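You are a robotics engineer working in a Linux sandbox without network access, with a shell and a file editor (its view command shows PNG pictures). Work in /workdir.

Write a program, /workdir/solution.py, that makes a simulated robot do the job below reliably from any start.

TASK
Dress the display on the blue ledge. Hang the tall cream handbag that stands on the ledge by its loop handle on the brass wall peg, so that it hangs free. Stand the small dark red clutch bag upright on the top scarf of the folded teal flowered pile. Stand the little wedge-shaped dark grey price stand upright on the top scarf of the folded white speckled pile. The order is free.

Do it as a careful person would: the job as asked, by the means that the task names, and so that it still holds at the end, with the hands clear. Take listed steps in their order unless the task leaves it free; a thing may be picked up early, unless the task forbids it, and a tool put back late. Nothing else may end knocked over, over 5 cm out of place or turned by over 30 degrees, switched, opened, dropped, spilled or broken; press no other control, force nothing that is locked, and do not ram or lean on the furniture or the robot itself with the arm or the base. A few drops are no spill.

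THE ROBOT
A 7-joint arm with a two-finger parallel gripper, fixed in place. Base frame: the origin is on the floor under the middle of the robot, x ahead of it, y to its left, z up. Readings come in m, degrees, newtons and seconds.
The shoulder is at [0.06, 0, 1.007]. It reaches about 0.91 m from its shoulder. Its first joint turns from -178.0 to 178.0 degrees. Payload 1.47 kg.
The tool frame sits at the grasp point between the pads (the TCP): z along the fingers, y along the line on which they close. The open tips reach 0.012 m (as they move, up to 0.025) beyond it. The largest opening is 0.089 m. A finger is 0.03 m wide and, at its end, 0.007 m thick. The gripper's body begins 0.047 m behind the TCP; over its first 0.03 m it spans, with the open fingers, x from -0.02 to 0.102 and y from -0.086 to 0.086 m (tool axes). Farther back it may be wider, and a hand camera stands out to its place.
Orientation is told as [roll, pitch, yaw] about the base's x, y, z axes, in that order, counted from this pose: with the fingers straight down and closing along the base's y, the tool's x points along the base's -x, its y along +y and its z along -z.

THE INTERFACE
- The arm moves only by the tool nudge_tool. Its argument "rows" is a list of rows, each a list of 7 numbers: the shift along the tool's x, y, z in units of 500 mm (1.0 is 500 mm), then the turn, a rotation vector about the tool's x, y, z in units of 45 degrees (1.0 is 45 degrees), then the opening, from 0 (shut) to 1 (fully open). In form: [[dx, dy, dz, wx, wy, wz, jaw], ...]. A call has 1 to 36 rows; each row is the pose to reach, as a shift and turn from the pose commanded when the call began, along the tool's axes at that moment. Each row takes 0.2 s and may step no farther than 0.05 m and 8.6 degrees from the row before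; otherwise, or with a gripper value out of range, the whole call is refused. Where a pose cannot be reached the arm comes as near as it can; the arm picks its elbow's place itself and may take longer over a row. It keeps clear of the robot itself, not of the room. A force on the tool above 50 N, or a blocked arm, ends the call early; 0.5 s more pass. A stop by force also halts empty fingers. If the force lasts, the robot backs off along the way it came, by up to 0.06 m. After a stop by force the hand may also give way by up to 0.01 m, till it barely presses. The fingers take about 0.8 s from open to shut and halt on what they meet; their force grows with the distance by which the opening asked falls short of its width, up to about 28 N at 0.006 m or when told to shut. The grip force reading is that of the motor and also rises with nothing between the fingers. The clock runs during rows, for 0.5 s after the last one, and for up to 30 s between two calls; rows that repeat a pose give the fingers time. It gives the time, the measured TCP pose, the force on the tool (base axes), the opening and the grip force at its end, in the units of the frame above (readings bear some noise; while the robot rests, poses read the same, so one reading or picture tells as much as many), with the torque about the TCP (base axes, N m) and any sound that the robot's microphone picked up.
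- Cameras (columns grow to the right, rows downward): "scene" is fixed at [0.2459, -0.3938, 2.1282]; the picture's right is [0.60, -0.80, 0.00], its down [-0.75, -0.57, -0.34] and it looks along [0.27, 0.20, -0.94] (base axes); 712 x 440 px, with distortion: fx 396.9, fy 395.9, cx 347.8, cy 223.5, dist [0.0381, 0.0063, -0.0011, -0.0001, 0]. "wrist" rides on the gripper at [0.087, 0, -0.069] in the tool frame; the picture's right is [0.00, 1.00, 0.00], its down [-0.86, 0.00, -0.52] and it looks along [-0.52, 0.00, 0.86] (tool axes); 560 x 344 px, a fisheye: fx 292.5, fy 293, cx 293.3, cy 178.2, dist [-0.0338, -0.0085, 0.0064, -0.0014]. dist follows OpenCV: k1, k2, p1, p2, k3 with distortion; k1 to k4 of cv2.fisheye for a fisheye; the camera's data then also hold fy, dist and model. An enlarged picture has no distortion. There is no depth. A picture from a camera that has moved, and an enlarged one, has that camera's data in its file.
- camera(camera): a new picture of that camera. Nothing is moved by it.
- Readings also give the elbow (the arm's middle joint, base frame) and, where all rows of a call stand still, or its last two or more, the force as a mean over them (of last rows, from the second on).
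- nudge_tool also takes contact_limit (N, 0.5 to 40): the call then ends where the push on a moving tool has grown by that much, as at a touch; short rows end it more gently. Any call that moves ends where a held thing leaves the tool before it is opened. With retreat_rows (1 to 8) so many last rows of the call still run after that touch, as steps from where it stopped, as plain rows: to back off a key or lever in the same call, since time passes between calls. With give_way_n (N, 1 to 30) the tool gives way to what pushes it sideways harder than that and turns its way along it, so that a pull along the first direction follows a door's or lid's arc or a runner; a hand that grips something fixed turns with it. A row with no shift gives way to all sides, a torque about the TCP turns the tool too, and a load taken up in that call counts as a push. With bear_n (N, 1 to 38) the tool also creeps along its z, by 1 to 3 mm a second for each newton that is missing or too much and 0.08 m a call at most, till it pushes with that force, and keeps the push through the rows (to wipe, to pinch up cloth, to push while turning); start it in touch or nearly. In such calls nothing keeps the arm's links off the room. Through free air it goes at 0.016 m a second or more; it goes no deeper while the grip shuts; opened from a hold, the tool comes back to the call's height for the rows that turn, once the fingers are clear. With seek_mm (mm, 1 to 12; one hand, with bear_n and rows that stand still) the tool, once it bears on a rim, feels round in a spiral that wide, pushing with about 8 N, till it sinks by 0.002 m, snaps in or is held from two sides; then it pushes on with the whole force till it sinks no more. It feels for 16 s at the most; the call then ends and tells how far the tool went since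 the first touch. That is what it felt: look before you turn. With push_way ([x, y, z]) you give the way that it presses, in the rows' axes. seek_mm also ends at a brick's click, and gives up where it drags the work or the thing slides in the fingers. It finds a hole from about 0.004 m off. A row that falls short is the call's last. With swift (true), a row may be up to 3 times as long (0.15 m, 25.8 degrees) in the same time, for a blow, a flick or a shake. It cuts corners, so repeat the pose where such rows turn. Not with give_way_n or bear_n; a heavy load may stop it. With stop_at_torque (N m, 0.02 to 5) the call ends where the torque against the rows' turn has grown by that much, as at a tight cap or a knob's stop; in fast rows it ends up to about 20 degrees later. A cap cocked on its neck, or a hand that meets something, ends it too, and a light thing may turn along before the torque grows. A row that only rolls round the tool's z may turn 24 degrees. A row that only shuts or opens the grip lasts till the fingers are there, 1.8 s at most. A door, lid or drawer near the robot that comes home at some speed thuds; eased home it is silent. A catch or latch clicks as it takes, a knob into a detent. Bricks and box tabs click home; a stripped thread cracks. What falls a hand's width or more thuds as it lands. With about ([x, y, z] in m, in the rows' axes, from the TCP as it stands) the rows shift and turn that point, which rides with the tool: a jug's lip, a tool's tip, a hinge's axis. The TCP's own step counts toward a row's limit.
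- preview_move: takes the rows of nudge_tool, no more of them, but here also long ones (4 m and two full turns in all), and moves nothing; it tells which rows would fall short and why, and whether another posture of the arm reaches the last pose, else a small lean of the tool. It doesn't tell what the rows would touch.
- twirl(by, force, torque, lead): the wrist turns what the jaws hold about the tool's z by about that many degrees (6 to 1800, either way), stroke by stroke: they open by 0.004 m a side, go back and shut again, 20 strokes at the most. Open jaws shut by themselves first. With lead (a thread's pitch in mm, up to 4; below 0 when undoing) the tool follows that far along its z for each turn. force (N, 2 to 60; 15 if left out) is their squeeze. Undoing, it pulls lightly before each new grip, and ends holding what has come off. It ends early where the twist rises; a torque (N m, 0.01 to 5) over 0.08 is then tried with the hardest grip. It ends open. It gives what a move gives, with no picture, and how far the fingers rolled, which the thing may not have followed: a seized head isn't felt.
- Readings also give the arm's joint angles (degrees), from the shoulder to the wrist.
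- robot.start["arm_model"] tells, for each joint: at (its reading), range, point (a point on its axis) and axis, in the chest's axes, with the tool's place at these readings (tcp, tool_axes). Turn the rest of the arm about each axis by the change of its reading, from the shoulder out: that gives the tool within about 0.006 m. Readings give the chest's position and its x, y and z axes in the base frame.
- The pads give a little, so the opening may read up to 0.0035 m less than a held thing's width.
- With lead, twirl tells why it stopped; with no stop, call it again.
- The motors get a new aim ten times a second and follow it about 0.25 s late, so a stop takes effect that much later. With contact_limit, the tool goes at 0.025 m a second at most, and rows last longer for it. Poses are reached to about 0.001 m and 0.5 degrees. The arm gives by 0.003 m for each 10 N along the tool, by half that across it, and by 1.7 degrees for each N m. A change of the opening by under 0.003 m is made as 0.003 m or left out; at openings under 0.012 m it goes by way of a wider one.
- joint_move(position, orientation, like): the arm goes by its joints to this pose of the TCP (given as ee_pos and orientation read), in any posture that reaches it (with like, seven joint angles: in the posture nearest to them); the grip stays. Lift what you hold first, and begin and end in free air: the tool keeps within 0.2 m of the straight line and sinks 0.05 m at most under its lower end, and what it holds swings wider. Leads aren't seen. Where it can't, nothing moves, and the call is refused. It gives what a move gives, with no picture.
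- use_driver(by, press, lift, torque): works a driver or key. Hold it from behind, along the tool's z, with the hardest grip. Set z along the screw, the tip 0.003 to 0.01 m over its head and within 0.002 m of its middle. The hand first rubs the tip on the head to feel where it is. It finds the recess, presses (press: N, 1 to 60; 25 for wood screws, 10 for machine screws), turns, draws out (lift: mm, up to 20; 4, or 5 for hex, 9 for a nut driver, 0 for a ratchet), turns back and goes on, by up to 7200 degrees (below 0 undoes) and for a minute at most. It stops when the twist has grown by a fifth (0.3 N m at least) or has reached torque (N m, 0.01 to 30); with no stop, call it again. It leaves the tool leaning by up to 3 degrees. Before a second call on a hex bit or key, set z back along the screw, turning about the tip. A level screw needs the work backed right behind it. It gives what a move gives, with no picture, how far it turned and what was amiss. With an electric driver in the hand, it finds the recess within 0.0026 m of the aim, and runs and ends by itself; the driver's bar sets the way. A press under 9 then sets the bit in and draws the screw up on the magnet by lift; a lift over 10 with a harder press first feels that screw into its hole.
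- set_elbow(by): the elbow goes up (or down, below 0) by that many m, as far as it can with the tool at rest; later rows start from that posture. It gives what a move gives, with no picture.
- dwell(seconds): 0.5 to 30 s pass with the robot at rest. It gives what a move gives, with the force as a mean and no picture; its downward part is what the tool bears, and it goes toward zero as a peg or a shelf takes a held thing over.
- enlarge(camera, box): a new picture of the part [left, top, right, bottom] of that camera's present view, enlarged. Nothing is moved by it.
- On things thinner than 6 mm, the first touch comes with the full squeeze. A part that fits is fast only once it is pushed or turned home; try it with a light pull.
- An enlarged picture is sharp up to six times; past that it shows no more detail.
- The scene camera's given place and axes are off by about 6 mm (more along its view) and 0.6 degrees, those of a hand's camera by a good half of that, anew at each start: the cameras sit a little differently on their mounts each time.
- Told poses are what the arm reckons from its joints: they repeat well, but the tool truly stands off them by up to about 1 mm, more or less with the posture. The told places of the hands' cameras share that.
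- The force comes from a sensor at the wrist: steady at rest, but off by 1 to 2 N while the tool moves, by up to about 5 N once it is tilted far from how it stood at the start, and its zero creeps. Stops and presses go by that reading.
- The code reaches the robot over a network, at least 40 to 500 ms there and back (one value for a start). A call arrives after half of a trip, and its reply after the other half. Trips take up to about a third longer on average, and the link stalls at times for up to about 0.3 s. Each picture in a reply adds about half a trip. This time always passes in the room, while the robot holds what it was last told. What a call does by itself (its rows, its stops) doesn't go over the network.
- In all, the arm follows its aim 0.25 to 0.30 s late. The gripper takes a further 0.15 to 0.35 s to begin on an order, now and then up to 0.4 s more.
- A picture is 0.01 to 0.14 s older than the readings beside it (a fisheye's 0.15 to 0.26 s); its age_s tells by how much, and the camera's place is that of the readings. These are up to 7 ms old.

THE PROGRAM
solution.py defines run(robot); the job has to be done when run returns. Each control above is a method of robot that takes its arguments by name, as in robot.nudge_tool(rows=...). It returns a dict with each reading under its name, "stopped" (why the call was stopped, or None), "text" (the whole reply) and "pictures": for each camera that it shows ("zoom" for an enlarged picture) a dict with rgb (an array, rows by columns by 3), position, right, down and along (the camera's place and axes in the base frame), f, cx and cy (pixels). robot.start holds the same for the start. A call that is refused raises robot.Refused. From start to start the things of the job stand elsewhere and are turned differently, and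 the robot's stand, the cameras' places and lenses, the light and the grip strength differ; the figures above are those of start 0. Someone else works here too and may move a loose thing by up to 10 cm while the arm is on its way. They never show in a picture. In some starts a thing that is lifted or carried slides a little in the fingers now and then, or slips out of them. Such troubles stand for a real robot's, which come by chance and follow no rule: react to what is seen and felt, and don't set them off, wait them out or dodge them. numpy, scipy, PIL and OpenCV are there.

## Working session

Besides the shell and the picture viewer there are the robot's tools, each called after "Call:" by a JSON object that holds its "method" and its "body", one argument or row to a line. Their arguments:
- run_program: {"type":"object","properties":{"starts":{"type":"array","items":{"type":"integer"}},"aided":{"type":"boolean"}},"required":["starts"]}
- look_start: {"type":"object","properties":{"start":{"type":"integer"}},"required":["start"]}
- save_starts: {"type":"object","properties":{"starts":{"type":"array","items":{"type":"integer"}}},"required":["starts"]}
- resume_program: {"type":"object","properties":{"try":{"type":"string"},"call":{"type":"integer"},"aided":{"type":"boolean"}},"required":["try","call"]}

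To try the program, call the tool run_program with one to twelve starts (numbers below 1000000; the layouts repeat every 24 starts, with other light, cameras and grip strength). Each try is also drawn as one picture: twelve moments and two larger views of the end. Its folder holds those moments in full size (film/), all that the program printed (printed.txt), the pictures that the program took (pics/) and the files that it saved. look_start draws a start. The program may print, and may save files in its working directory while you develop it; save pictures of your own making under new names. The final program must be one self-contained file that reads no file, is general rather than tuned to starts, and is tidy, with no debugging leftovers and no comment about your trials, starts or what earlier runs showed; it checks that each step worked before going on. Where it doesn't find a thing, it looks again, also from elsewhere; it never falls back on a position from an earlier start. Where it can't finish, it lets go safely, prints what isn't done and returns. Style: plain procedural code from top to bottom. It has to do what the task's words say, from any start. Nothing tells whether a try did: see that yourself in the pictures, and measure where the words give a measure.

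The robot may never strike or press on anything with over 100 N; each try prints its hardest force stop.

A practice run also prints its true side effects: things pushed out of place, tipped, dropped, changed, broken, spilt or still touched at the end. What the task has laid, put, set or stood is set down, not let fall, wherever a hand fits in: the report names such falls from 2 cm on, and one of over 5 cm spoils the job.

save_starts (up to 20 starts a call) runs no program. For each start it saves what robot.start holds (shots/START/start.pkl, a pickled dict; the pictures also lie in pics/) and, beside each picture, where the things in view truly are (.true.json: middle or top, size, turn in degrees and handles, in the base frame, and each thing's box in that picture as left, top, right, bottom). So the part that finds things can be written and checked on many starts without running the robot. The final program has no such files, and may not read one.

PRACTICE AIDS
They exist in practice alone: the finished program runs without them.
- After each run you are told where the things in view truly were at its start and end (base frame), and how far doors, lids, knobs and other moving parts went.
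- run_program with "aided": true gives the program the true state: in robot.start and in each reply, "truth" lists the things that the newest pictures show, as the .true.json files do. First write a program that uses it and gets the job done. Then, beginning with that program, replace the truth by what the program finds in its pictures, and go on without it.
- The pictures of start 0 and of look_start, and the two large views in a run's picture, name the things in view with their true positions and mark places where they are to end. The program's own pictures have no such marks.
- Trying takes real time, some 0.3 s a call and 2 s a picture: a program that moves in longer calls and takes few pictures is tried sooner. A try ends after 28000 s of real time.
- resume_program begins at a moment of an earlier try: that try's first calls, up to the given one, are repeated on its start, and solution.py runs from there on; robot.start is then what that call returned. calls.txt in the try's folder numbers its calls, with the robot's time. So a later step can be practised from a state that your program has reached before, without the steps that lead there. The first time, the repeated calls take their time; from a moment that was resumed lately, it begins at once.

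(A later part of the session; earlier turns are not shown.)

```bash
cd /workdir && cat src/b_plan.py src/c_move.py
```

```text
# ---------------------------------------------------------------- grasps and goals

APPROACH_OPENING = {"stand": 0.084, "clutch": 0.082, "handbag": 0.05}
GRIP_WIDTH = {"stand": 0.066, "clutch": 0.05, "handbag": 0.008}
HELD_OPENING = {"stand": (0.045, 0.078), "clutch": (0.012, 0.075), "handbag": (0.003, 0.02)}
RETREAT = {"stand": (-0.04, 0.06), "clutch": (-0.04, 0.06), "handbag": (-0.08, 0.02)}
SUPPORT = {"stand": "white", "clutch": "teal", "handbag": "peg"}
SQUARE = {"stand": np.pi / 2, "clutch": 0, "handbag": 0}
HANDY_HEADING = {"stand": -15 * DEG, "clutch": 0, "handbag": 65 * DEG}
LIFT = 0.022
PEG_ENTRY = 0.03
PEG_DEPTH = 0.065
THREAD_DROP = 0.044
HANGING = PEG_RADIUS + HANDLE_STRAP - HANDLE_TOP


def grasp_pose(name, pose, turn, lean, rise):
    """The hand pose that takes a thing, heading by turn off the thing's own x."""
    sin, cos, reach = np.sin(lean), np.cos(lean), tip_reach(GRIP_WIDTH[name])
    if name == "stand":  # by its two triangular ends, the tips just clear of what it stands on
        ahead, up = (0.01 - reach) * sin, 0.0045 + 0.015 * abs(sin) + reach * cos
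    elif name == "clutch":  # by its flanks, as deep as the palm allows, the tips' lower edge over its middle
        ahead, up = 0.015 * cos * min(1, lean / (20 * DEG)) - reach * sin, 0.108 - 0.04 * cos + 0.022 * abs(sin)
    else:  # by the crown of its handle, flat between the pads
        ahead, up = -0.006 * sin, HANDLE_TOP - 0.004 + 0.006 * cos
    heading = state["things"]["ledge"][3] + wrap(pose[3] + turn - state["things"]["ledge"][3])
    return np.array([pose[0] + ahead * np.cos(heading), pose[1] + ahead * np.sin(heading), pose[2] + up + rise, heading, lean, 0])


def grasp_choices(name):
    """Rows of (turn, lean, rise, way back along the fingers, way up, cost)."""
    if name == "stand":
        return np.array([(side + off * DEG, lean * DEG, rise, back, up, abs(off) / 15 + abs(lean - 30) / 100 + 80 * rise)
                         for side in (-np.pi / 2, np.pi / 2) for off in (0, -9, 9, -17, 17) for rise in (0, 0.006)
                         for lean in (8, 20, 30, 40, 50, 60) for back, up in ((0.06, 0.02), (0.01, 0.07))])
    if name == "clutch":
        return np.array([(side + off * DEG, lean * DEG, 0, back, up, abs(off) / 10 + lean / 40)
                         for side in (0, np.pi) for off in (0, -12, 12) for lean in (0, 7, 14, 21, 28, 36)
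                         for back, up in ((0.05, 0.05), (0, 0.09))])
    return np.array([(side + off * DEG, lean * DEG, 0, back, up, abs(off) / 20 + abs(lean - 85) / 100 + 2 * up)
                     for side in (0, np.pi) for off in (0, -15, 15, -28, 28) for lean in (65, 75, 85, 95)
                     for back, up in ((0.08, 0.015), (0.05, 0.045), (0.02, 0.06))])


def goal_choices(name):
    """Rows of (x, y, z of the thing's foot at its goal, the hand's heading, cost)."""
    support, facing = state["things"][SUPPORT[name]].copy(), state["things"]["ledge"][3]
    support[3] = facing + wrap(support[3] - facing, np.pi)
    if name == "handbag":
        place = to_base(support, [PEG_DEPTH, 0, HANGING])
        turns = [(90 - off, (off / 30) ** 2) for off in (12, 18, 24, 30, 36, 42)]
    else:
        place = to_base(support, [0, 0, PILE_HEIGHT[SUPPORT[name]]])
        turns = ([(turn, abs(turn) / 25) for turn in (0, -10, -20, -30)] + [(-90, 3)] if name == "clutch" else
                 [(turn, abs(turn + 50) / 200) for turn in (-20, -35, -50, -65, -80)])
    return np.array([(*place, support[3] + turn * DEG, cost) for turn, cost in turns])


def spare_choices(name):
    """Like goal_choices, for free spots on the ledge where a thing can be taken anew or is out of the way."""
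    things = state["things"]
    spots = state["dice"].uniform((0.09, -0.2, 0, -35 * DEG), (0.31, 0.13, 0, 35 * DEG), (300, 4))
    places, headings = to_base(things["ledge"], spots[:, :3]), things["ledge"][3] + HANDY_HEADING[name] + spots[:, 3]
    others = np.array([things[other][:2] for other in SUPPORT if other != name and other in things] + [(0, 0)])
    apart = np.linalg.norm(places[:, None, :2] - others, axis=2).min(1)
    costs = 25 * np.maximum(0.26 - apart, 0) + np.abs(spots[:, 3]) + 3 * np.linalg.norm(places - things[name][:3], axis=1)
    return np.c_[places, headings, costs][np.argsort(costs)[:60:5]]


def goal_pose(name, goal):
    return np.array([*goal[:3], goal[3] + SQUARE[name], 0, 0])


def set_down_poses(name, goal, lean, rise):
    """Hand poses before, over and at a goal, and after letting go."""
    at = grasp_pose(name, goal_pose(name, goal), -SQUARE[name], lean, rise)
    if not on_peg(name, goal):
        return np.array([shifted(at, up=LIFT), shifted(at, up=LIFT), at, shifted(at, *RETREAT[name])])
    over = shifted(at, up=THREAD_DROP - HANDLE_STRAP - PEG_RADIUS)
    at = shifted(at, up=0.018)  # the fingers reach below the strap and meet the peg first
    before = over - np.r_[spin((0, 0, 1), state["things"]["peg"][3]) @ [PEG_DEPTH + PEG_ENTRY, 0, 0], 0, 0, 0]
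    return np.array([before, over, at, shifted(at, *RETREAT[name])])


def on_peg(name, goal):
    return name == "handbag" and goal[2] > LEDGE_HEIGHT + 0.03


def home_pose():
    """A hand pose in the free air before the ledge, and three postures for it: elbow up, to the left, to the right."""
    heading = state["things"]["ledge"][3] - 25 * DEG
    hand = np.array([*(state["arm"]["points"][0] + [0.33 * np.cos(heading), 0.33 * np.sin(heading), 0.3]), heading, 30 * DEG, 0])
    seeds = DEG * np.array([(0, -30, 0, 95, 0, 85, 0), (-45, -45, 30, 95, 20, 85, 0), (45, -45, -30, 95, -20, 85, 0)])
    seeds[:, 0] += heading
    return hand, follow(seeds, np.tile(hand, (3, 4, 1)), 4)[0][:, -1]


def plan(name, goals):
    """The best way to take a thing and bring it to one of some goals, from the home pose, or None."""
    things, pose, (hand, postures) = state["things"], state["things"][name], state["home"]
    others, opening = without(things, name), APPROACH_OPENING[name]
    choices = np.repeat(grasp_choices(name), len(postures), 0)
    posture = np.arange(len(choices)) % len(postures)
    grasps = np.array([grasp_pose(name, pose, *choice[:3]) for choice in choices])
    befores = np.array([shifted(grasp, -choice[3], choice[4]) for grasp, choice in zip(grasps, choices)])
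    q = follow(postures[posture], line(hand, befores, 16))[0][:, -1]
    costs, clear, q = judge(q, line(befores, grasps, 5), tool_balls(opening), others)
    costs += choices[:, 5] + 0.2 * (posture > 0)
    options = []
    for i in [i for i in np.argsort(costs) if clear[i]][:40]:
        poses = np.array([set_down_poses(name, goal, *choices[i, 1:3]) for goal in goals])
        q_goal = follow(q[i], line(grasps[i], poses[:, 0], 16))[0][:, -1]
        ending = np.concatenate([line(poses[:, k], poses[:, k + 1], 4) for k in range(3)], 1)
        cost, fits, _ = judge(q_goal, ending, tool_balls(min(GRIP_WIDTH[name] + 0.03, FULL_OPENING)), others)
        options += [(costs[i] + cost[k] + goals[k, 4], i, k) for k in np.flatnonzero(fits)]
    tried = set()
    for cost, i, k in sorted(options):
        if (posture[i], choices[i, 0]) in tried or len(tried) == 4:
            continue
        tried.add((posture[i], choices[i, 0]))
        there = route(postures[posture[i]], hand, befores[i], tool_balls(opening), things)
        if there is None:
            continue
        _, fits, q_grasp = judge(there[1], line(befores[i], grasps[i], 5), tool_balls(opening), others)
        load = (name, held_pose(name, pose, choices[i, 0]), grasps[i])
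        target = set_down_poses(name, goals[k], *choices[i, 1:3])[0]
        if fits[0] and carry_route(q_grasp[0], shifted(grasps[i], up=LIFT), target, load):
            return {"name": name, "posture": posture[i], "path": there[0], "choice": choices[i], "goal": goals[k], "cost": cost}
    return None


def held_pose(name, pose, turn):
    """A thing's pose once the closing fingers have turned it square to themselves."""
    return pose + [0, 0, 0, wrap(turn - SQUARE[name], np.pi), 0, 0]


def carry_route(q, hand, target, load):
    return route(q, hand, target, tool_balls(GRIP_WIDTH[load[0]], load), without(state["things"], load[0]), load)


def frees(way, names, test):
    """Whether any or all (the test) of some things can be brought to their goals once a planned move is made."""
    things = state["things"]
    state["things"] = dict(things, **{way["name"]: goal_pose(way["name"], way["goal"])})
    result = test(plan(name, goal_choices(name)) for name in names)
    state["things"] = things
    return result


def next_move(todo):
    """A thing to its goal or, where all are blocked, one to a free spot first. The hanging handbag must block no other."""
    small, last_resort = [name for name in todo if name != "handbag"], None
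    for name in todo:
        way = plan(name, goal_choices(name))
        if way and (name in small or frees(way, small, all)):
            return way
    for name in todo[::-1] * 2:
        way = plan(name, spare_choices(name))
        if way and frees(way, small or todo, any):
            return way
        last_resort = last_resort or way
    return last_resort or ("handbag" in todo and plan("handbag", goal_choices("handbag")))

# ---------------------------------------------------------------- moving

def command(control, **arguments):
    state["now"] = getattr(state["robot"], control)(**arguments)
    return state["now"]


def travel(path, opening, pace=1.0, **options):
    """Run from where the hand is along hand poses, easing in and out. Tells whether it got to the end."""
    path = np.vstack([hand_now(), path])
    steps = np.diff(path, axis=0)
    effort = np.maximum(np.linalg.norm(steps[:, :3], axis=1) / 0.044, np.abs(steps[:, 3:]).sum(1) / (7.5 * DEG)) / pace
    effort = np.r_[0, np.cumsum(effort + 1e-6)]
    share = np.linspace(0, 1, int(1.5 * effort[-1]) + 2)[1:]
    hands = np.transpose([np.interp(share ** 2 * (3 - 2 * share) * effort[-1], effort, column) for column in path.T])
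    for part in np.array_split(hands, (len(hands) + 35) // 36):
        place, axes = tool_frame(state["now"])
        turns = Rotation.from_matrix(axes.T @ hand_axes(part)).as_rotvec() / (45 * DEG)
        rows = np.c_[(part[:, :3] - place) @ axes / 0.5, turns, np.full(len(part), opening / FULL_OPENING)]
        if command("nudge_tool", rows=rows.tolist(), **options)["stopped"]:
            return False
        if np.linalg.norm(hand_now()[:3] - part[-1, :3]) > 0.008:
            return False
    return True


def set_jaws(opening):
    command("nudge_tool", rows=[[0, 0, 0, 0, 0, 0, opening / FULL_OPENING]] * 2)


def take_posture(hand, q):
    orientation = Rotation.from_matrix(hand_axes(hand) * [-1, 1, -1]).as_euler("xyz", degrees=True)
    if np.abs(joints_now() - q).max() > 4 * DEG:
        try:
            command("joint_move", position=hand[:3].tolist(), orientation=orientation.tolist(), like=(q / DEG).tolist())
        except state["robot"].Refused:
            return False
    return np.abs(joints_now() - q).max() < 12 * DEG
```

```bash
cd /workdir && cat src/d_see.py
```

```text
# ---------------------------------------------------------------- seeing

def surface(rings):
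    """The edges of the closed surface through rings of points: middle, vector and the normals of the two faces."""
    rings = np.array(rings, float)
    rings = np.concatenate([rings[:1] * 0 + rings[0].mean(0), rings, rings[:1] * 0 + rings[-1].mean(0)])
    beside = np.roll(rings, -1, 1)
    normals = unit(np.cross(beside[1:] - rings[:-1], rings[1:] - beside[:-1]))
    edges = np.concatenate([np.stack(group, 2).reshape(-1, 4, 3) for group in (
        (rings[1:-1], beside[1:-1], normals[:-1], normals[1:]),
        (rings[1:-2], rings[2:-1], normals[1:-1], np.roll(normals[1:-1], 1, 1)))])
    longest = np.ptp(rings.reshape(-1, 3), axis=0).max() / 9
    pieces = []
    for a, b, first, second in edges:
        count = int(np.ceil(np.linalg.norm(b - a) / longest))
        pieces += [(a + (b - a) * (k + 0.5) / count, (b - a) / count, first, second) for k in range(count)]
    return np.array(pieces)


def stack(levels):
    """Level rings with cut corners, from rows of (z, half length, half width, corner cut)."""
    return [[(sx * (a - cx * cut), sy * (b - cy * cut), z) for sx, sy, cx, cy in (
        (1, 1, 0, 1), (1, 1, 1, 0), (-1, 1, 1, 0), (-1, 1, 0, 1), (-1, -1, 0, 1), (-1, -1, 1, 0), (1, -1, 1, 0), (1, -1, 0, 1))]
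        for z, a, b, cut in levels]


def slab(a, b, height):
    return [[(a, b, z), (-a, b, z), (-a, -b, z), (a, -b, z)] for z in (0, height)]


def rod(start, end, radius):
    start, end = np.array(start, float), np.array(end, float)
    side = unit(np.cross(end - start, (0.3, 1, 0.2)))
    ring = spin(unit(end - start), np.arange(10) * np.pi / 5) @ side * radius
    return [start + ring, end + ring]


def strap():
    """Cross sections along the handbag's handle, which is half an ellipse."""
    rings = []
    for angle in np.linspace(0, np.pi, 11):
        cos, sin = np.cos(angle), np.sin(angle)
        middle = np.array([0.0312 * cos, 0, 0.272 + (HANDLE_TOP - HANDLE_STRAP / 2 - 0.272) * sin])
        out = unit(np.array([cos / 0.0312, 0, sin / 0.077])) * HANDLE_STRAP / 2
        rings.append([middle + a * out + (0, b, 0) for a, b in ((1, 0.002), (-1, 0.002), (-1, -0.002), (1, -0.002))])
    return rings


def finger(side):
    """Cross sections along the end of an open finger, in the tool frame."""
    sections = [(-0.022, 0.015, 0.053), (0.001, 0.015, 0.053), (0.009, 0.015, 0.0515), (0.012, 0.0125, 0.0515)]
    return [[(x, side * y, z) for x, y in ((a, b), (-a, b), (-a, 0.0445), (a, 0.0445))[::side]] for z, a, b in sections]


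PARTS = {
    "handbag": [stack([(0, 0.091, 0.034, 0.012), (0.04, 0.096, 0.038, 0.014), (0.12, 0.093, 0.035, 0.013),
                       (0.2, 0.081, 0.025, 0.01), (0.269, 0.06, 0.012, 0.005)]), strap()],
    "clutch": [stack([(0, 0.084, 0.031, 0.01), (0.02, 0.086, 0.033, 0.01), (0.06, 0.077, 0.026, 0.009), (0.1, 0.054, 0.01, 0.004)])],
    "stand": [[[(x, 0.0297, 0), (x, 0, 0.032), (x, -0.0297, 0)] for x in (-0.033, 0.033)]],
    "teal": [slab(0.086, 0.066, 0.04)],
    "white": [slab(0.065, 0.055, 0.02)],
    "dark scarf": [slab(0.075, 0.075, 0.008)],
    "rack": [np.add(stack([(0.087, 0.053, 0.019, 0.001), (0.23, 0.052, 0.017, 0.001), (0.258, 0.051, 0.006, 0.001)]), (-0.087, 0, 0)),
             rod((0, 0, 0), (0, 0, 0.008), 0.036)],
    "peg": [rod((0, 0, 0), (PEG_LENGTH, 0, 0), PEG_RADIUS)],
    "fingers": [finger(1), finger(-1)],
}
OUTLINE = {name: np.concatenate([surface(part) for part in parts]) for name, parts in PARTS.items()}
CORE = {name: OUTLINE[name][::len(OUTLINE[name]) // 24, 0] * 0.65 + 0.35 * np.mean(parts[0], (0, 1))
        for name, parts in PARTS.items()}


def project(view, points):
    """Column and row of base points in a picture."""
    x, y, z = np.moveaxis((points - view["position"]) @ view["axes"].T, -1, 0)
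    k = view.get("dist", np.zeros(5))
    if view.get("model") == "fisheye":
        radius = np.hypot(x, y) + 1e-9
        angle = np.arctan2(radius, z)
        square = np.minimum(angle, 1.3) ** 2
        scale = angle / radius * (1 + square * (k[0] + square * (k[1] + square * (k[2] + square * k[3]))))
    else:
        z = np.maximum(z, 1e-3)
        square = np.minimum((x * x + y * y) / (z * z), 2)
        scale = (1 + square * (k[0] + square * (k[1] + square * k[4]))) / z
    return x * scale * view["f"] + view["cx"], y * scale * view.get("fy", view["f"]) + view["cy"]


def sample(view, image, points):
    """The values of an image at base points; zero outside it."""
    shape = points.shape[:-1]
    count = int(np.prod(shape))
    columns, rows = [np.resize(np.float32(v).ravel(), (count // 1000 + 1, 1000)) for v in project(view, points)]
    values = cv2.remap(image, columns, rows, cv2.INTER_LINEAR)
    return values.reshape(-1, *image.shape[2:])[:count].reshape(*shape, *image.shape[2:])


def above(values, level, softness):
    return 0.5 + 0.5 * np.tanh((values - level) / softness)


def colour_maps(rgb):
    """For each thing: how much each pixel looks like it, and a map that steps up by about 1 across its outline.

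    Colours count against the furniture's blue in the same picture, which takes out the light and the cast."""
    log = np.log(cv2.GaussianBlur(np.float32(rgb), (0, 0), 0.7) + 10)
    colour = np.dstack([log[..., 0] - log[..., 2], log[..., 1] - (log[..., 0] + log[..., 2]) / 2, log.mean(2)])
    blue = colour[::3, ::3].reshape(-1, 3)
    blue = blue[blue[:, 2] > 3.6]
    blue = blue[blue[:, 0] < np.median(blue[:, 0])]
    warm, green, light = np.moveaxis(colour - np.float32([*np.median(blue[:, :2], 0), np.percentile(blue[:, 2], 80)]), 2, 0)
    slopes = np.gradient(cv2.GaussianBlur(colour, (0, 0), 1.2), axis=(0, 1))
    smooth = above(0.07, np.linalg.norm(np.dstack(slopes), axis=2), 0.035)
    plain = above(0.13, np.abs(green - 0.04), 0.04)
    other = np.maximum(above(warm, 0.3, 0.1), above(np.abs(green), 0.11, 0.04))
    cream = above(warm, 0.33, 0.1) * above(0.9, warm, 0.1) * plain * above(light, -1.0, 0.2)
    red = above(0.3 * warm - green, 0.22, 0.1) * above(-0.05, green, 0.05) * above(0, light, 0.2)
    brass = above(warm, 0.45, 0.15) * above(green, 0.04, 0.05)
    fiery = above(warm, 0.8, 0.2)
    grey = above(warm, 0.11, 0.05) * above(0.75, warm, 0.1) * plain
    white = above(warm, 0.22, 0.08) * plain * above(light, 0.05, 0.15)
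    dark = grey * above(-0.15, light, 0.2)
    teal = np.minimum(cv2.GaussianBlur(above(green, 0.12, 0.04), (0, 0), 6) * 4, 1)
    flowered = cv2.morphologyEx(above(np.abs(green - 0.02), 0.11, 0.04), cv2.MORPH_CLOSE, np.ones((9, 9), np.uint8))
    maps = {"handbag": (cream, cream), "clutch": (red, red), "peg": (brass, brass), "rack": (fiery, fiery),
            "stand": (grey * smooth * above(light, -1.05, 0.15) * above(0.5, light, 0.2), 3 * warm, 4 * green, 2 * light),
            "teal": (teal, flowered), "white": (white, white), "dark scarf": (dark, np.maximum(dark, other)),
            "fingers": (plain, -1.5 * light), "ledge": (1 - other, 3 * light - 3 * warm)}
    return {name: np.dstack(layers).astype(np.float32) for name, layers in maps.items()}


def contrast(inner, outer):
    """The step between two readings of a colour map. With several layers, a difference of any kind counts."""
    steps = inner[..., 1:] - outer[..., 1:]
    return steps[..., 0] if steps.shape[-1] == 1 else np.linalg.norm(steps, axis=-1)


def mount(view):
    """Put a wrist picture's camera where it truly sits on the hand."""
    axes, fault = view["tool"][1], state["camera fault"]
    view["position"] = view["told"][0] + axes @ fault[:3]
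    view["axes"] = view["told"][1] @ Rotation.from_rotvec(axes @ fault[3:]).as_matrix().T


def make_view(picture, reading):
    """A picture with its colour maps, and with what the robot itself hides marked as unseen."""
    view = dict(picture, position=np.array(picture["position"]), tool=tool_frame(reading),
                axes=np.array([picture["right"], picture["down"], picture["along"]]))
    view["told"] = view["position"], view["axes"]
    view["on hand"] = np.linalg.norm(view["position"] - view["tool"][0]) < 0.15
    if view["on hand"]:
        mount(view)
    view["maps"] = colour_maps(picture["rgb"])
    seen = np.uint8(cv2.blur(picture["rgb"].max(2), (9, 9)) > 9)
    seen[:2], seen[-2:], seen[:, :2], seen[:, -2:] = 0, 0, 0, 0
    balls = tool_balls(reading["opening"])
    centres = ball_centres(np.array([reading["joint angles"]]) * DEG, balls)[0]
    for centre, radius in zip(centres, np.r_[ARM_BALLS[:, 4], balls[:, 3]] + (0.005 if view["on hand"] else 0.015)):
        way = centre - view["position"]
        if way @ view["axes"][2] > radius:
            rim = centre + spin(unit(way), np.arange(12) * np.pi / 6) @ unit(np.cross(way, view["axes"][0])) * radius
            cv2.fillConvexPoly(seen, np.int32(np.clip(project(view, rim), -3000, 3000)).T.copy(), 0)
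    view["seen"] = np.float32(seen)
    return view


def silhouette(name, poses, view):
    """Points on a thing's outline as a camera sees it: their pose's number, place, way outward, length and pixel size."""
    middle, vector, first, second = OUTLINE[name].transpose(1, 0, 2)
    axes = thing_axes(poses)
    eye = ((view["position"] - poses[:, :3])[:, None] @ axes)[:, 0]
    facing = [eye @ normal.T > (middle * normal).sum(1) for normal in (first, second)]
    which, edge = np.nonzero(facing[0] != facing[1])
    sight = middle[edge] - eye[which]
    distance = np.linalg.norm(sight, axis=1)
    out = np.cross(vector[edge], sight)
    length = np.linalg.norm(out, axis=1) / distance ** 2 * view["f"]
    out = unit(out) * np.sign((out * (first + second)[edge]).sum(1, keepdims=True))
    points, out = np.einsum("nij,knj->kni", axes[which], np.stack([middle[edge], out]))
    return which, points + poses[which, :3], out, length, distance / view["f"]


def match(name, poses, view, gap):
    """For poses of a thing: how well its outline and colour fit a picture (up to 1), and the share of it in sight.

    The picture is read at the given distance to either side of the outline."""
    image = view["maps"][name]
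    which, points, out, length, pixel = silhouette(name, poses, view)
    out = out * np.maximum(gap, 2 * pixel)[:, None]
    probes = np.stack([points - out, points + out])
    inner, outer = sample(view, image, probes)
    seen = length * sample(view, view["seen"], probes).min(0)
    step = np.tanh(1.5 * contrast(inner, outer))
    total, shown, fit = [np.bincount(which, values, len(poses)) for values in (length, seen, seen * step)]
    core = CORE[name] @ thing_axes(poses).transpose(0, 2, 1) + poses[:, None, :3]
    visible = sample(view, view["seen"], core) + 1e-3
    colour = (sample(view, image, core)[..., 0] * visible).sum(1) / visible.sum(1)
    return fit / (shown + 1e-9) * (0.15 + 0.85 * colour), shown / (total + 1e-9)


def match_all(name, poses, views, gap):
    fits, shares = np.transpose([match(name, poses, view, gap) for view in views], (1, 0, 2))
    return (fits * shares).sum(0) / (shares.sum(0) + 0.25)


def climb(score, start, spread, generations=10):
    """The best parameters near a start, by drawing trials and narrowing in on the best ones."""
    elite = np.array([start], float)
    spread = np.array(spread, float)
    for _ in range(generations):
        trials = np.vstack([elite[:1], elite.mean(0) + spread * state["dice"].standard_normal((48, len(spread)))])
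        scores = score(trials)
        elite = trials[np.argsort(-scores)[:8]]
        spread = 0.4 * spread + 0.65 * elite.std(0)
    return elite[0], scores.max()


def refine(name, pose, views, free, gaps=(0.006, 0.003)):
    """Fit a thing's pose to pictures, coarse to fine. free gives each parameter's play per metre of the gap."""
    for gap in gaps:
        pose, score = climb(lambda poses: match_all(name, poses, views, gap), pose, np.multiply(free, 1.3 * gap), 7)
    return pose, score


def edge_offsets(name, pose, view, reach):
    """How a thing's edges in a picture lie off its outline, looked for up to reach pixels away.

    Gives the offsets in pixels, their weights, and their rates of change with the pose and with the camera's fault."""
    _, points, out, length, pixel = silhouette(name, pose[None], view)
    shifts = np.arange(-reach - 1, reach + 1.1, 0.5)
    probes = points + np.multiply.outer(shifts, out * pixel[:, None])
    values = sample(view, view["maps"][name], probes)
    shifts, steps = shifts[1:-1], contrast(values[:-2], values[2:])
    peaks = np.maximum(steps - 0.6 * steps.max(0), 0) + 1e-9
    offsets = shifts @ peaks / peaks.sum(0)
    weights = np.sqrt(length) * np.clip(4 * steps.max(0) - 0.25, 0, 1) / (1 + (2 * offsets / reach) ** 4)
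    if name != "fingers":
        weights *= sample(view, view["seen"], probes).min(0)
    moves = np.array([to_base(pose + 1e-5 * change, to_local(pose, points)) - points for change in np.eye(6)]) / 1e-5
    by_camera = -np.c_[out @ view["tool"][1], np.cross(points - view["position"], out) @ view["tool"][1]]
    return offsets, weights, (moves * out).sum(2).T / pixel[:, None], by_camera / pixel[:, None]


def adjust(poses, views, free, calibrate=False):
    """Move things' poses till their outlines lie on the edges in wrist pictures; free tells which parameters may move.

    To calibrate, the camera's fault is fitted along with them, and the open fingers count as a known thing."""
    poses = dict(poses)
    for reach in (7, 5, 4, 3, 3, 3):
        play = np.r_[np.repeat([0.003, 0.006], 3) * calibrate, np.ravel([free[name] for name in poses]) * 0.01]
        normal, pull = np.eye(len(play)), np.zeros(len(play))
        pull[:6] = -state["camera fault"] / (play[:6] + 1e-9) * calibrate
        for view in views:
            fingers = np.r_[view["tool"][0], Rotation.from_matrix(view["tool"][1]).as_euler("ZYX")]
            for k, (name, pose) in enumerate(list(poses.items()) + [("fingers", fingers)] * calibrate):
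                offsets, weights, by_pose, by_camera = edge_offsets(name, pose, view, reach)
                rates = np.zeros((len(offsets), len(play) + 6))
                rates[:, :6], rates[:, 6 * k + 6:6 * k + 12] = by_camera, by_pose
                rates = rates[:, :-6] * play
                normal += 0.1 * (rates.T * weights) @ rates
                pull += 0.1 * (rates.T * weights) @ offsets
        change = (np.linalg.solve(normal, pull) * play).reshape(-1, 6)
        state["camera fault"] = state["camera fault"] + change[0]
        poses = {name: pose + step for (name, pose), step in zip(poses.items(), change[1:])}
        for view in views:
            mount(view)
    return poses


def ledge_lines():
    """Rows of a point on one of the ledge's borders, the way into its top, and whether the top ends there in the open."""
    lines = [((0, y, 0), (1, 0, 0), 1) for y in np.linspace(-0.72, 0.2, 32)]
    lines += [((x, -0.738, 0), (0, 1, 0), 1) for x in np.linspace(0.02, 0.4, 20)]
    lines += [((0.423, y, 0), (-1, 0, 0), 0) for y in np.linspace(-0.7, 0.2, 16)]
    lines += [((x, 0.235, 0), (0, -1, 0), 0) for x in np.linspace(0.08, 0.4, 12)]
    return [np.array(column, float) for column in zip(*lines)]


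def match_ledge(poses, views, gap):
    """How well poses of the ledge fit: its top is blue, and lighter than what lies beyond its borders."""
    points, inward, _ = ledge_lines()
    top = np.stack(np.meshgrid((0.27, 0.38), np.linspace(-0.7, 0.2, 8), 0), -1).reshape(-1, 3)
    local = np.vstack([points + gap * inward, points - gap * inward, top])
    places = local @ thing_axes(poses).transpose(0, 2, 1) + poses[:, None, :3]
    score = 0
    for view in views:
        values, seen = sample(view, view["maps"]["ledge"], places), sample(view, view["seen"], places)
        inner, outer, rest = np.split(values, [len(points), 2 * len(points)], 1)
        both = np.minimum(*np.split(seen[:, :2 * len(points)], 2, 1))
        score += (np.tanh(np.abs(inner[..., 1] - outer[..., 1]) * 1.5) * inner[..., 0] * both).mean(1) + 0.3 * rest[..., 0].mean(1)
    return score / len(views)


def find_ledge(views, near=None):
    """The ledge's pose, searched for all round the front of the robot or near an earlier fit."""
    starts = [near]
    if near is None:
        yaw, ahead, aside = np.stack(np.meshgrid(np.arange(-100, 101, 4) * DEG, np.arange(0.28, 0.62, 0.025),
                                                 np.arange(-0.25, 0.45, 0.04)), 0).reshape(3, -1)
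        poses = np.zeros((len(yaw), 6))
        poses[:, 0], poses[:, 1] = ahead * np.cos(yaw) - aside * np.sin(yaw), ahead * np.sin(yaw) + aside * np.cos(yaw)
        poses[:, 2], poses[:, 3] = LEDGE_HEIGHT, yaw
        scores = np.concatenate([match_ledge(part, views, 0.025) for part in np.array_split(poses, 10)])
        starts = distinct(poses, scores, 8, 0.06)
    fits = []
    for pose in starts:
        for gap in (0.016, 0.008):
            pose, score = climb(lambda poses: match_ledge(poses, views, gap), pose, np.array([1, 1.5, 0, 2, 0, 0]) * gap, 7)
        fits.append((pose, score))
    return max(fits, key=lambda fit: fit[1])


def distinct(poses, scores, count, apart):
    """The best poses that differ from each other."""
    poses, best = poses[np.argsort(-scores)], []
    while len(poses) and len(best) < count:
        best.append(poses[0])
        offset = poses - poses[0]
        poses = poses[np.maximum(np.linalg.norm(offset[:, :3], axis=1), 0.05 * np.abs(offset[:, 3:]).max(1)) > apart]
    return best


def stances(name, tips):
    """Poses of a thing resting over the origin, turned every way, for rows of (pitch, roll)."""
    corners, poses = np.concatenate(PARTS[name][0]), []
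    for pitch, roll in tips:
        for yaw in np.arange(0, 360 if pitch or roll else 180, 15):
            pose = DEG * np.array([0, 0, 0, yaw, pitch, roll])
            points = to_base(pose, corners)
            poses.append(pose - [*points[:, :2].mean(0), points[:, 2].min(), 0, 0, 0])
    return np.array(poses)


def search(name, views, places, turns, free):
    """The best fit of a thing, and how good it is, among poses over the origin (turns) shifted to some places."""
    middle = to_base(turns[0], np.mean(PARTS[name][0], (0, 1)))
    probes = places[:, None] + middle + 0.007 * np.r_[np.eye(3), -np.eye(3)]
    seen = [sample(view, view["seen"], probes) for view in views]
    colour = sum(s * sample(view, view["maps"][name], probes)[..., 0] for s, view in zip(seen, views)) / (sum(seen) + 0.3)
    places = places[np.argsort(-colour.mean(1))[:700 if name == "stand" else 220]]
    poses = (np.c_[places, np.zeros((len(places), 3))][:, None] + turns).reshape(-1, 6)
    scores = np.concatenate([match_all(name, part, views, 0.007) for part in np.array_split(poses, len(poses) // 500 + 1)])
    return max([refine(name, pose, views, free) for pose in distinct(poses, scores, 6, 0.02)], key=lambda fit: fit[1])
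```

```bash
cd /workdir && cat src/e_job.py src/x_log.py && cat tlog.py
```

```text
# ---------------------------------------------------------------- finding the things

# Hand poses for pictures, in the ledge's frame: (x, y, z, heading, lean in degrees).
SURVEY = [(0.0, -0.44, 0.4, -30, 42), (0.03, -0.2, 0.42, -5, 48), (-0.02, -0.22, 0.42, 30, 85), (-0.08, -0.02, 0.45, 5, 80),
          (-0.06, -0.06, 0.46, 15, 48)]
STANDING = (1, 1, 0, 12, 0, 0)
FREE = {"rack": (1, 1, 0, 0, 0, 0), "peg": (1, 1, 1, 0, 0, 0)}
TALL = ("handbag", "clutch", "rack")
GOOD_FIT = {"handbag": 0.22, "clutch": 0.28, "stand": 0.45, "teal": 0.17, "white": 0.3, "dark scarf": 0.2, "rack": 0.13, "peg": 0.25}


def look():
    return make_view(state["robot"].camera(camera="wrist")["pictures"]["wrist"], state["now"])


def grid(pose, xs, ys, zs):
    return to_base(pose, np.stack(np.meshgrid(xs, ys, zs), -1).reshape(-1, 3))


def resting_places(name):
    """Where a thing's foot may be: on the ledge, on a scarf or under the peg."""
    things = state["things"]
    if name == "peg":
        return grid(things["ledge"], [0.425 - PEG_LENGTH], np.arange(-0.24, 0.22, 0.006), np.arange(0.3, 0.55, 0.006))
    places = grid(things["ledge"], np.arange(0.01, 0.42, 0.012), np.arange(-0.73, 0.22, 0.012), [0])
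    if name not in SUPPORT:
        return places
    for scarf in [scarf for scarf in PILE_HEIGHT if scarf in things]:
        inside = (np.abs(to_local(things[scarf], places)[:, :2]) < BOXES[scarf][0][1:4:2]).all(1)
        places[inside, 2] += PILE_HEIGHT[scarf]
    if name == "handbag" and "peg" in things:
        places = np.vstack([places, grid(things["peg"], np.arange(0, 0.14, 0.01), [0], [HANGING])])
    return places


def past(views, name):
    """The views with the parts left out that the tall things, other than the named one, take up."""
    result = []
    for view in views:
        seen = view["seen"].copy()
        for other in [other for other in TALL if other != name and other in state["things"]]:
            for part in PARTS[other]:
                corners = to_base(state["things"][other], np.concatenate(part))
                corners = corners[unit(corners - view["position"]) @ view["axes"][2] > 0.1]
                if len(corners) > 2:
                    cv2.fillConvexPoly(seen, cv2.convexHull(np.int32(np.column_stack(project(view, corners)))), 0)
        result.append(dict(view, seen=seen))
    return result


def find(name, views, near=None):
    """A thing's pose in some pictures, anywhere or near a pose, or None."""
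    things, places = state["things"], resting_places(name)
    if name not in TALL:
        views = past(views, name)
    if near is not None:
        places = places[np.linalg.norm(places - near[:3], axis=1) < 0.13]
    groups = [places]
    if name == "stand" and "dark scarf" in things:  # they are of one colour: look everywhere else first
        inside = (np.abs(to_local(things["dark scarf"], places)[:, :2]) < 0.075).all(1)
        groups = [places[~inside], places[inside]]
    turns = things["ledge"][None] * [0, 0, 0, 1, 0, 0] if name in FREE else stances(name, [(0, 0)])
    for places in [group for group in groups if len(group)]:
        pose, fit = search(name, views, places, turns, FREE.get(name, STANDING))
        if fit > GOOD_FIT[name]:
            return pose
    return None


def survey():
    """Look the ledge over from several sides and bring the things' poses up to date. Returns the names not seen."""
    things, views = state["things"], []
    for x, y, z, heading, lean in SURVEY:
        hand = np.r_[to_base(things["ledge"], [x, y, z]), things["ledge"][3] + heading * DEG, lean * DEG, 0]
        if go(hand + state["dice"].uniform(-0.015, 0.015, 6) * [1, 1, 0.5, 4, 4, 0], FULL_OPENING):
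            views.append(look())
    first = "peg" not in things
    if first:
        views += state["start views"]
        things["ledge"] = find_ledge(views, things["ledge"])[0]
    covered = [SUPPORT[name] for name in SUPPORT if name in things and over_support(name)]
    fixed = covered + [name for name in FREE if name in things]
    names = [name for name in ("rack", "peg", "teal", "white", "handbag", "clutch", "dark scarf", "stand") if name not in fixed]
    found = {}
    for name in names:
        pose = find(name, views)
        if pose is not None:
            things[name] = found[name] = pose
    sharp = {name: pose for name, pose in found.items() if name != "dark scarf"}
    things.update(adjust(sharp, views, {name: FREE.get(name, STANDING) for name in sharp}, first))
    return [name for name in names if name not in found]


def over_support(name):
    things = state["things"]
    return SUPPORT[name] in things and np.linalg.norm(things[name][:2] - things[SUPPORT[name]][:2]) < 0.13


def in_place(name):
    """Whether a thing was last seen upright at its goal."""
    things = state["things"]
    if name not in things or SUPPORT[name] not in things or thing_axes(things[name])[2, 2] < np.cos(12 * DEG):
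        return False
    x, y, z = to_local(things[SUPPORT[name]], things[name][:3])
    if name == "handbag":
        return x > 0.015 and abs(y) < 0.03 and abs(z - HANGING) < 0.02
    return abs(x) < 0.032 and abs(y) < 0.028 and abs(z - PILE_HEIGHT[SUPPORT[name]]) < 0.008


# ---------------------------------------------------------------- handling

def go(hand, opening):
    """Bring the empty hand to a pose through free air, edging out of a tight spot if need be."""
    for _ in range(4):
        way = route(joints_now(), hand_now(), hand, tool_balls(opening), state["things"])
        if way and travel(way[0], opening):
            return True
        edge_out(opening)
    return False


def edge_out(opening):
    """A short guarded step in the direction that gains the most room."""
    steps = state["dice"].uniform(-0.04, 0.04, (200, 6)) * [1, 1, 1, 4, 3, 0]
    paths = line(hand_now(), hand_now() + steps, 5)
    travel(paths[np.argmin(judge(joints_now(), paths, tool_balls(opening), state["things"], True)[0])], opening, 0.4, contact_limit=4)


def holding(name):
    return HELD_OPENING[name][0] < state["now"]["opening"] < HELD_OPENING[name][1]


def pick_up(name, way):
    """Go to a thing, check its pose from close by and grip it. Returns the load, or None."""
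    things, opening, (turn, lean, rise, back, up, _) = state["things"], APPROACH_OPENING[name], way["choice"]
    if not travel(way["path"], opening):
        return None
    view = look()
    pose = find(name, [view], things[name])
    if pose is None:
        return None
    pose = adjust({name: pose}, [view], {name: STANDING})[name]
    pose[3] = things[name][3] + wrap(pose[3] - things[name][3], np.pi)
    things[name] = pose
    grasp = grasp_pose(name, pose, turn, lean, rise)
    before = shifted(grasp, -back, up)
    if np.linalg.norm(before[:3] - hand_now()[:3]) > 0.02 or abs(before[3] - hand_now()[3]) > 15 * DEG:
        return None
    travel([before], opening, 0.4)
    if travel([grasp], opening, contact_limit=5):
        set_jaws(0)
        if holding(name):
            return name, held_pose(name, pose, turn), grasp
        set_jaws(opening)
    travel([before], opening, 0.4)
    return None


def carry(load, hand):
    """Bring a load to a hand pose. Tells whether it got there, still held."""
    name = load[0]
    for _ in range(4):
        way = carry_route(joints_now(), hand_now(), hand, load)
        if way is None:
            return False
        if travel(way[0], 0, 0.45):
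            return holding(name)
        set_jaws(0)
        if not holding(name):
            return False
    return False


def lower(name, depth):
    """Lower a load till something bears it. Tells whether that happened."""
    target = shifted(hand_now(), up=-depth)
    while not travel([target], 0, 0.3, contact_limit=3.5) and holding(name):
        if "left the tool" not in (state["now"]["stopped"] or ""):
            return True
    return False


def thread(before, over):
    """Pass the handle's loop over the peg and lower it onto it, trying to either side if it meets the tip."""
    for aside in (0, 0.008, -0.008):
        offset = np.r_[thing_axes(state["things"]["peg"])[:, 1] * aside, 0, 0, 0]
        travel([before + offset], 0, 0.3)
        if holding("handbag") and travel([over + offset], 0, contact_limit=3):
            if lower("handbag", THREAD_DROP):
                return True
            if holding("handbag"):
                travel([over + offset], 0, 0.3)
        if not holding("handbag"):
            return False
        travel([before + offset], 0, 0.3)
    return False


def load_pose(load):
    """Where a load is now, if it has stayed put in the fingers."""
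    _, pose, grasp = load
    hand = hand_now()
    turn = hand_axes(hand) @ hand_axes(grasp).T
    return np.r_[hand[:3] + turn @ (pose[:3] - grasp[:3]), Rotation.from_matrix(turn @ thing_axes(pose)).as_euler("ZYX")]


def let_go(load):
    """Open the fingers as far as needed and draw the hand back."""
    name = load[0]
    state["things"][name] = load_pose(load)
    opening = min(state["now"]["opening"] + 0.028, FULL_OPENING)
    if not holding(name):  # it slipped out and lies somewhere below
        state["things"][name][2], opening = LEDGE_HEIGHT, 0
    set_jaws(opening)
    travel([shifted(hand_now(), *RETREAT[name])], opening, 0.4)


def make_move(way):
    """Take a thing to a planned place; if that fails, it is put back where it stood."""
    name = way["name"]
    load = pick_up(name, way)
    if load is None:
        return
    poses = set_down_poses(name, way["goal"], *way["choice"][1:3])
    lifted = shifted(load[2], up=LIFT)
    travel([lifted], 0, 0.3)
    there = holding(name) and carry(load, poses[0])
    if there:
        there = thread(*poses[:2]) if on_peg(name, way["goal"]) else lower(name, LIFT + 0.05)
    if not there and holding(name):
        carry(load, lifted)
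        lower(name, 0.15)
    let_go(load)


def run(robot):
    start = robot.start
    state.clear()
    state.update({"robot": robot, "now": start, "dice": np.random.default_rng(0), "camera fault": np.zeros(6)})
    learn_arm(start)
    views = [make_view(start["pictures"][camera], start) for camera in ("wrist", "scene")]
    state["start views"] = views[:1]
    state["things"] = {"robot": np.zeros(6), "ledge": find_ledge(views)[0]}
    home, postures = state["home"] = home_pose()
    go(home, FULL_OPENING)

    todo, idle = list(SUPPORT), 0
    for rounds_left in range(14, -1, -1):
        unseen = survey()
        todo = [name for name in SUPPORT if name in unseen or not in_place(name)]
        go(home, FULL_OPENING)
        if not todo or not rounds_left or idle == 3:
            break
        way = next_move([name for name in todo if not {name, SUPPORT[name]} & set(unseen)])
        idle = 0 if way else idle + 1
        if way and take_posture(home, postures[way["posture"]]):
            make_move(way)
            go(home, state["now"]["opening"])
            take_posture(home, postures[0])
    print("Not done: " + ", ".join(todo) if todo else "The display is dressed.")


import pickle as _pk, time as _tm
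_F = open("log.txt", "w"); _T = {}; _V = []
def _log(*a): print("%6.1f" % state["now"]["clock"], *a, file=_F, flush=True)
def _p(p):
    L = state["things"]["ledge"]
    return "None" if p is None else "(%.3f %.3f %.3f|%.0f %.0f %.0f)" % (*to_local(L, p[:3]), wrap(p[3] - L[3]) / DEG, p[4] / DEG, p[5] / DEG)
def _truth(r):
    t = r.get("truth") or []
    for a in (t["things"] if isinstance(t, dict) else t):
        k = {"handbag": "handbag", "clutch bag": "clutch", "price stand": "stand"}.get(a["name"])
        if a["name"] == "folded scarf": k = "fs%.3f/%.2f" % (a["size"][0], a["centre"][2])
        if k:
            v = (a["centre"], a["yaw"], a["tilt"])
            if k not in _T or np.abs(np.subtract(_T[k][0], v[0])).max() > 0.0025 or abs(_T[k][2] - v[2]) > 2 or abs(_T[k][1] - v[1]) > 3:
                if k in _T or k in SUPPORT: _log("      TRUE", k, np.round(to_local(state["things"]["ledge"], v[0]), 3).tolist(), round(wrap(v[1] * DEG - state["things"]["ledge"][3]) / DEG), v[2])
                _T[k] = v
_command = command
def command(control, **k):
    r = _command(control, **k)
    snd = [l for l in r["text"].split("\n") if "sound" in l or "hear" in l]
    if r["stopped"] or snd or state.get("verbose"):
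        _log("   ", control[:5], _p(hand_now()), "F", r["ft_force"], "op", r["opening"], (r["stopped"] or "")[:60], *snd)
    _truth(r)
    return r
def look():
    z = state["robot"].camera(camera="wrist"); _truth(z)
    _V.append({**state["now"], **z, "fault": state["camera fault"], "things": dict(state["things"])})
    return make_view(z["pictures"]["wrist"], state["now"])
def _wrap(f, show, verbose=None):
    g = globals()[f]
    def h(*a, **k):
        t0 = _tm.process_time()
        if verbose: state["verbose"] = True
        r = g(*a, **k)
        if verbose: state["verbose"] = False
        s = show(r, *a)
        if s: _log(f, s, "[%.0fs]" % (_tm.process_time() - t0) if _tm.process_time() - t0 > 3 else "")
        return r
    globals()[f] = h
_wrap("search", lambda r, n, v, *a: "%s %s %.2f" % (n, _p(r[0]), r[1]) if n in SUPPORT or r[1] < 1.3 * GOOD_FIT[n] else "")
_wrap("survey", lambda r: "unseen %s " % r + " ".join(n + _p(state["things"].get(n)) for n in SUPPORT))
_wrap("plan", lambda r, n, *a: "%s %s" % (n, r and _p(goal_pose(n, r["goal"])) + " posture %d turn %.0f lean %.0f up %.2f heading %.0f cost %.1f" % (r["posture"], *r["choice"][:2] / DEG, r["choice"][4], (r["goal"][3] - state["things"]["ledge"][3]) / DEG, r["cost"])))
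_wrap("pick_up", lambda r, n, *a: "%s %s %s op %s" % (n, bool(r), _p(state["things"][n]), state["now"]["opening"]))
_wrap("carry", lambda r, *a: "%s op %s" % (r, state["now"]["opening"]))
_wrap("thread", lambda r, *a: str(r))
_wrap("lower", lambda r, *a: str(r))
_wrap("edge_out", lambda r, *a: _p(hand_now()))
_wrap("route", lambda r, q, a, b, *c: "" if r else "NONE %s %s" % (_p(a), _p(b)))
_wrap("take_posture", lambda r, *a: "" if r else "FAILED")
_wrap("make_move", lambda r, *a: "end", True)
_run = run
def run(robot):
    try: _run(robot)
    finally:
        _pk.dump({"start": robot.start, "views": _V, "things": state["things"], "fault": state["camera fault"]}, open("views.pkl", "wb"))
import sys,time,pickle,glob
import lib
exec(''.join(open('src/'+f).read() for f in ('a_model.py','b_plan.py','c_move.py','d_see.py','e_job.py')))
np.set_printoptions(precision=3,suppress=True,linewidth=170)
def load(run):
    D=pickle.load(open(f'runs/{run}/views.pkl','rb')); state.clear(); learn_arm(D['start']); state['now']=D['start']
    state['dice']=np.random.default_rng(0); state['camera fault']=D['fault']; state['things']=dict(D['things'])
    return D
def view(r): return make_view(r['pictures']['wrist'],r)
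def truth(r):
    t=r['truth']; t=t['things'] if isinstance(t,dict) else t; o={}
    for a in t:
        k={"handbag": "handbag", "clutch bag": "clutch", "price stand": "stand"}.get(a["name"])
        if k: o[k]=np.array([*a['centre'][:2],a['foot_top_z'][0],a['yaw']*DEG,0,0])
    return o
def draw(im,view,name,pose,col=(0,255,0),k=1):
    mid,vec,a,b=OUTLINE[name].transpose(1,0,2); eye=to_local(pose,view['position'])
    m=(((eye-mid)*a).sum(1)>0)!=(((eye-mid)*b).sum(1)>0)
    for p,q in zip(mid[m]-vec[m]/2,mid[m]+vec[m]/2):
        u=(np.transpose(project(view,to_base(pose,[p,q])))+0.5)*k-0.5
        if np.abs(u).max()<5000: cv2.line(im,tuple(np.int32(u[0]*16)),tuple(np.int32(u[1]*16)),col,1,cv2.LINE_AA,4)
def P(p):
    L = state["things"]["ledge"]
    return "None" if p is None else "(%.3f %.3f %.3f|%.0f %.0f %.0f)" % (*to_local(L, p[:3]), wrap(p[3] - L[3]) / DEG, p[4] / DEG, p[5] / DEG)
def gray(a): return cv2.cvtColor(np.uint8(255*np.clip(a,0,1)),cv2.COLOR_GRAY2BGR)
def crop(im,v,p,h,k=1):
    u,w=[int(a*k)+h for a in project(v,np.array(p))]; im=cv2.copyMakeBorder(im,h,h,h,h,0); u=np.clip(u,h,im.shape[1]-h); w=np.clip(w,h,im.shape[0]-h)
    return im[w-h:w+h,u-h:u+h]
def why(q,hands,balls,things):
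    track,miss=follow(q,hands[None]); Q=track[0]; out=[]
    for n,p in things.items():
        full=BOXES[n]
        for bi,b in enumerate(full):
            BOXES[n]=[b]; lim=state['arm']['limits']; state['arm']['limits']=np.array([[-99,99]]*7)
            r=room_left(Q,balls,{n:p})
            if r.min()<0.5:
                k=r.argmin(); ra=room_left(Q[k:k+1],balls[:0],{n:p})[0]
                j=np.argmin([room_left(Q[k:k+1],balls[j:j+1],{n:p})[0] for j in range(len(balls))])
                out.append('%s%d %.2f@%d %s'%(n,bi,r.min(),k,'arm' if ra<=r.min()+1e-6 else 'ball%d'%j))
            state['arm']['limits']=lim
        BOXES[n]=full
    return out,'miss %.4f'%miss.max(),np.round(Q[-1]/DEG).astype(int).tolist()
def diag(name,n=4):
    h,Q=home_pose(); things=state['things']; pose=things[name]; ch=grasp_choices(name); others=without(things,name)
    G=np.array([grasp_pose(name,pose,*c[:3]) for c in ch]); B=np.array([shifted(g,-c[3],c[4]) for g,c in zip(G,ch)])
    q=follow(Q[0],line(h,B,16))[0][:,-1]; balls=tool_balls(APPROACH_OPENING[name])
    cost,clear,qe=judge(q,line(B,G,5),balls,others)
    for i in np.argsort(cost)[:n]:
        print(' pick',np.round(ch[i,:2]/DEG),ch[i,2],ch[i,4],'%.2f'%cost[i],*why(q[i],line(B[i],G[i],5)[0],balls,others))
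    i=np.argmin(cost)
    for goal in goal_choices(name):
        p=set_down_poses(name,goal,*ch[i,1:3]); qg=follow(qe[i],line(G[i],p[0],16))[0][0,-1]
        print(' goal',*why(qg,np.concatenate([line(p[k],p[k+1],4)[0] for k in range(3)]),tool_balls(min(GRIP_WIDTH[name]+0.03,FULL_OPENING)),others))
```

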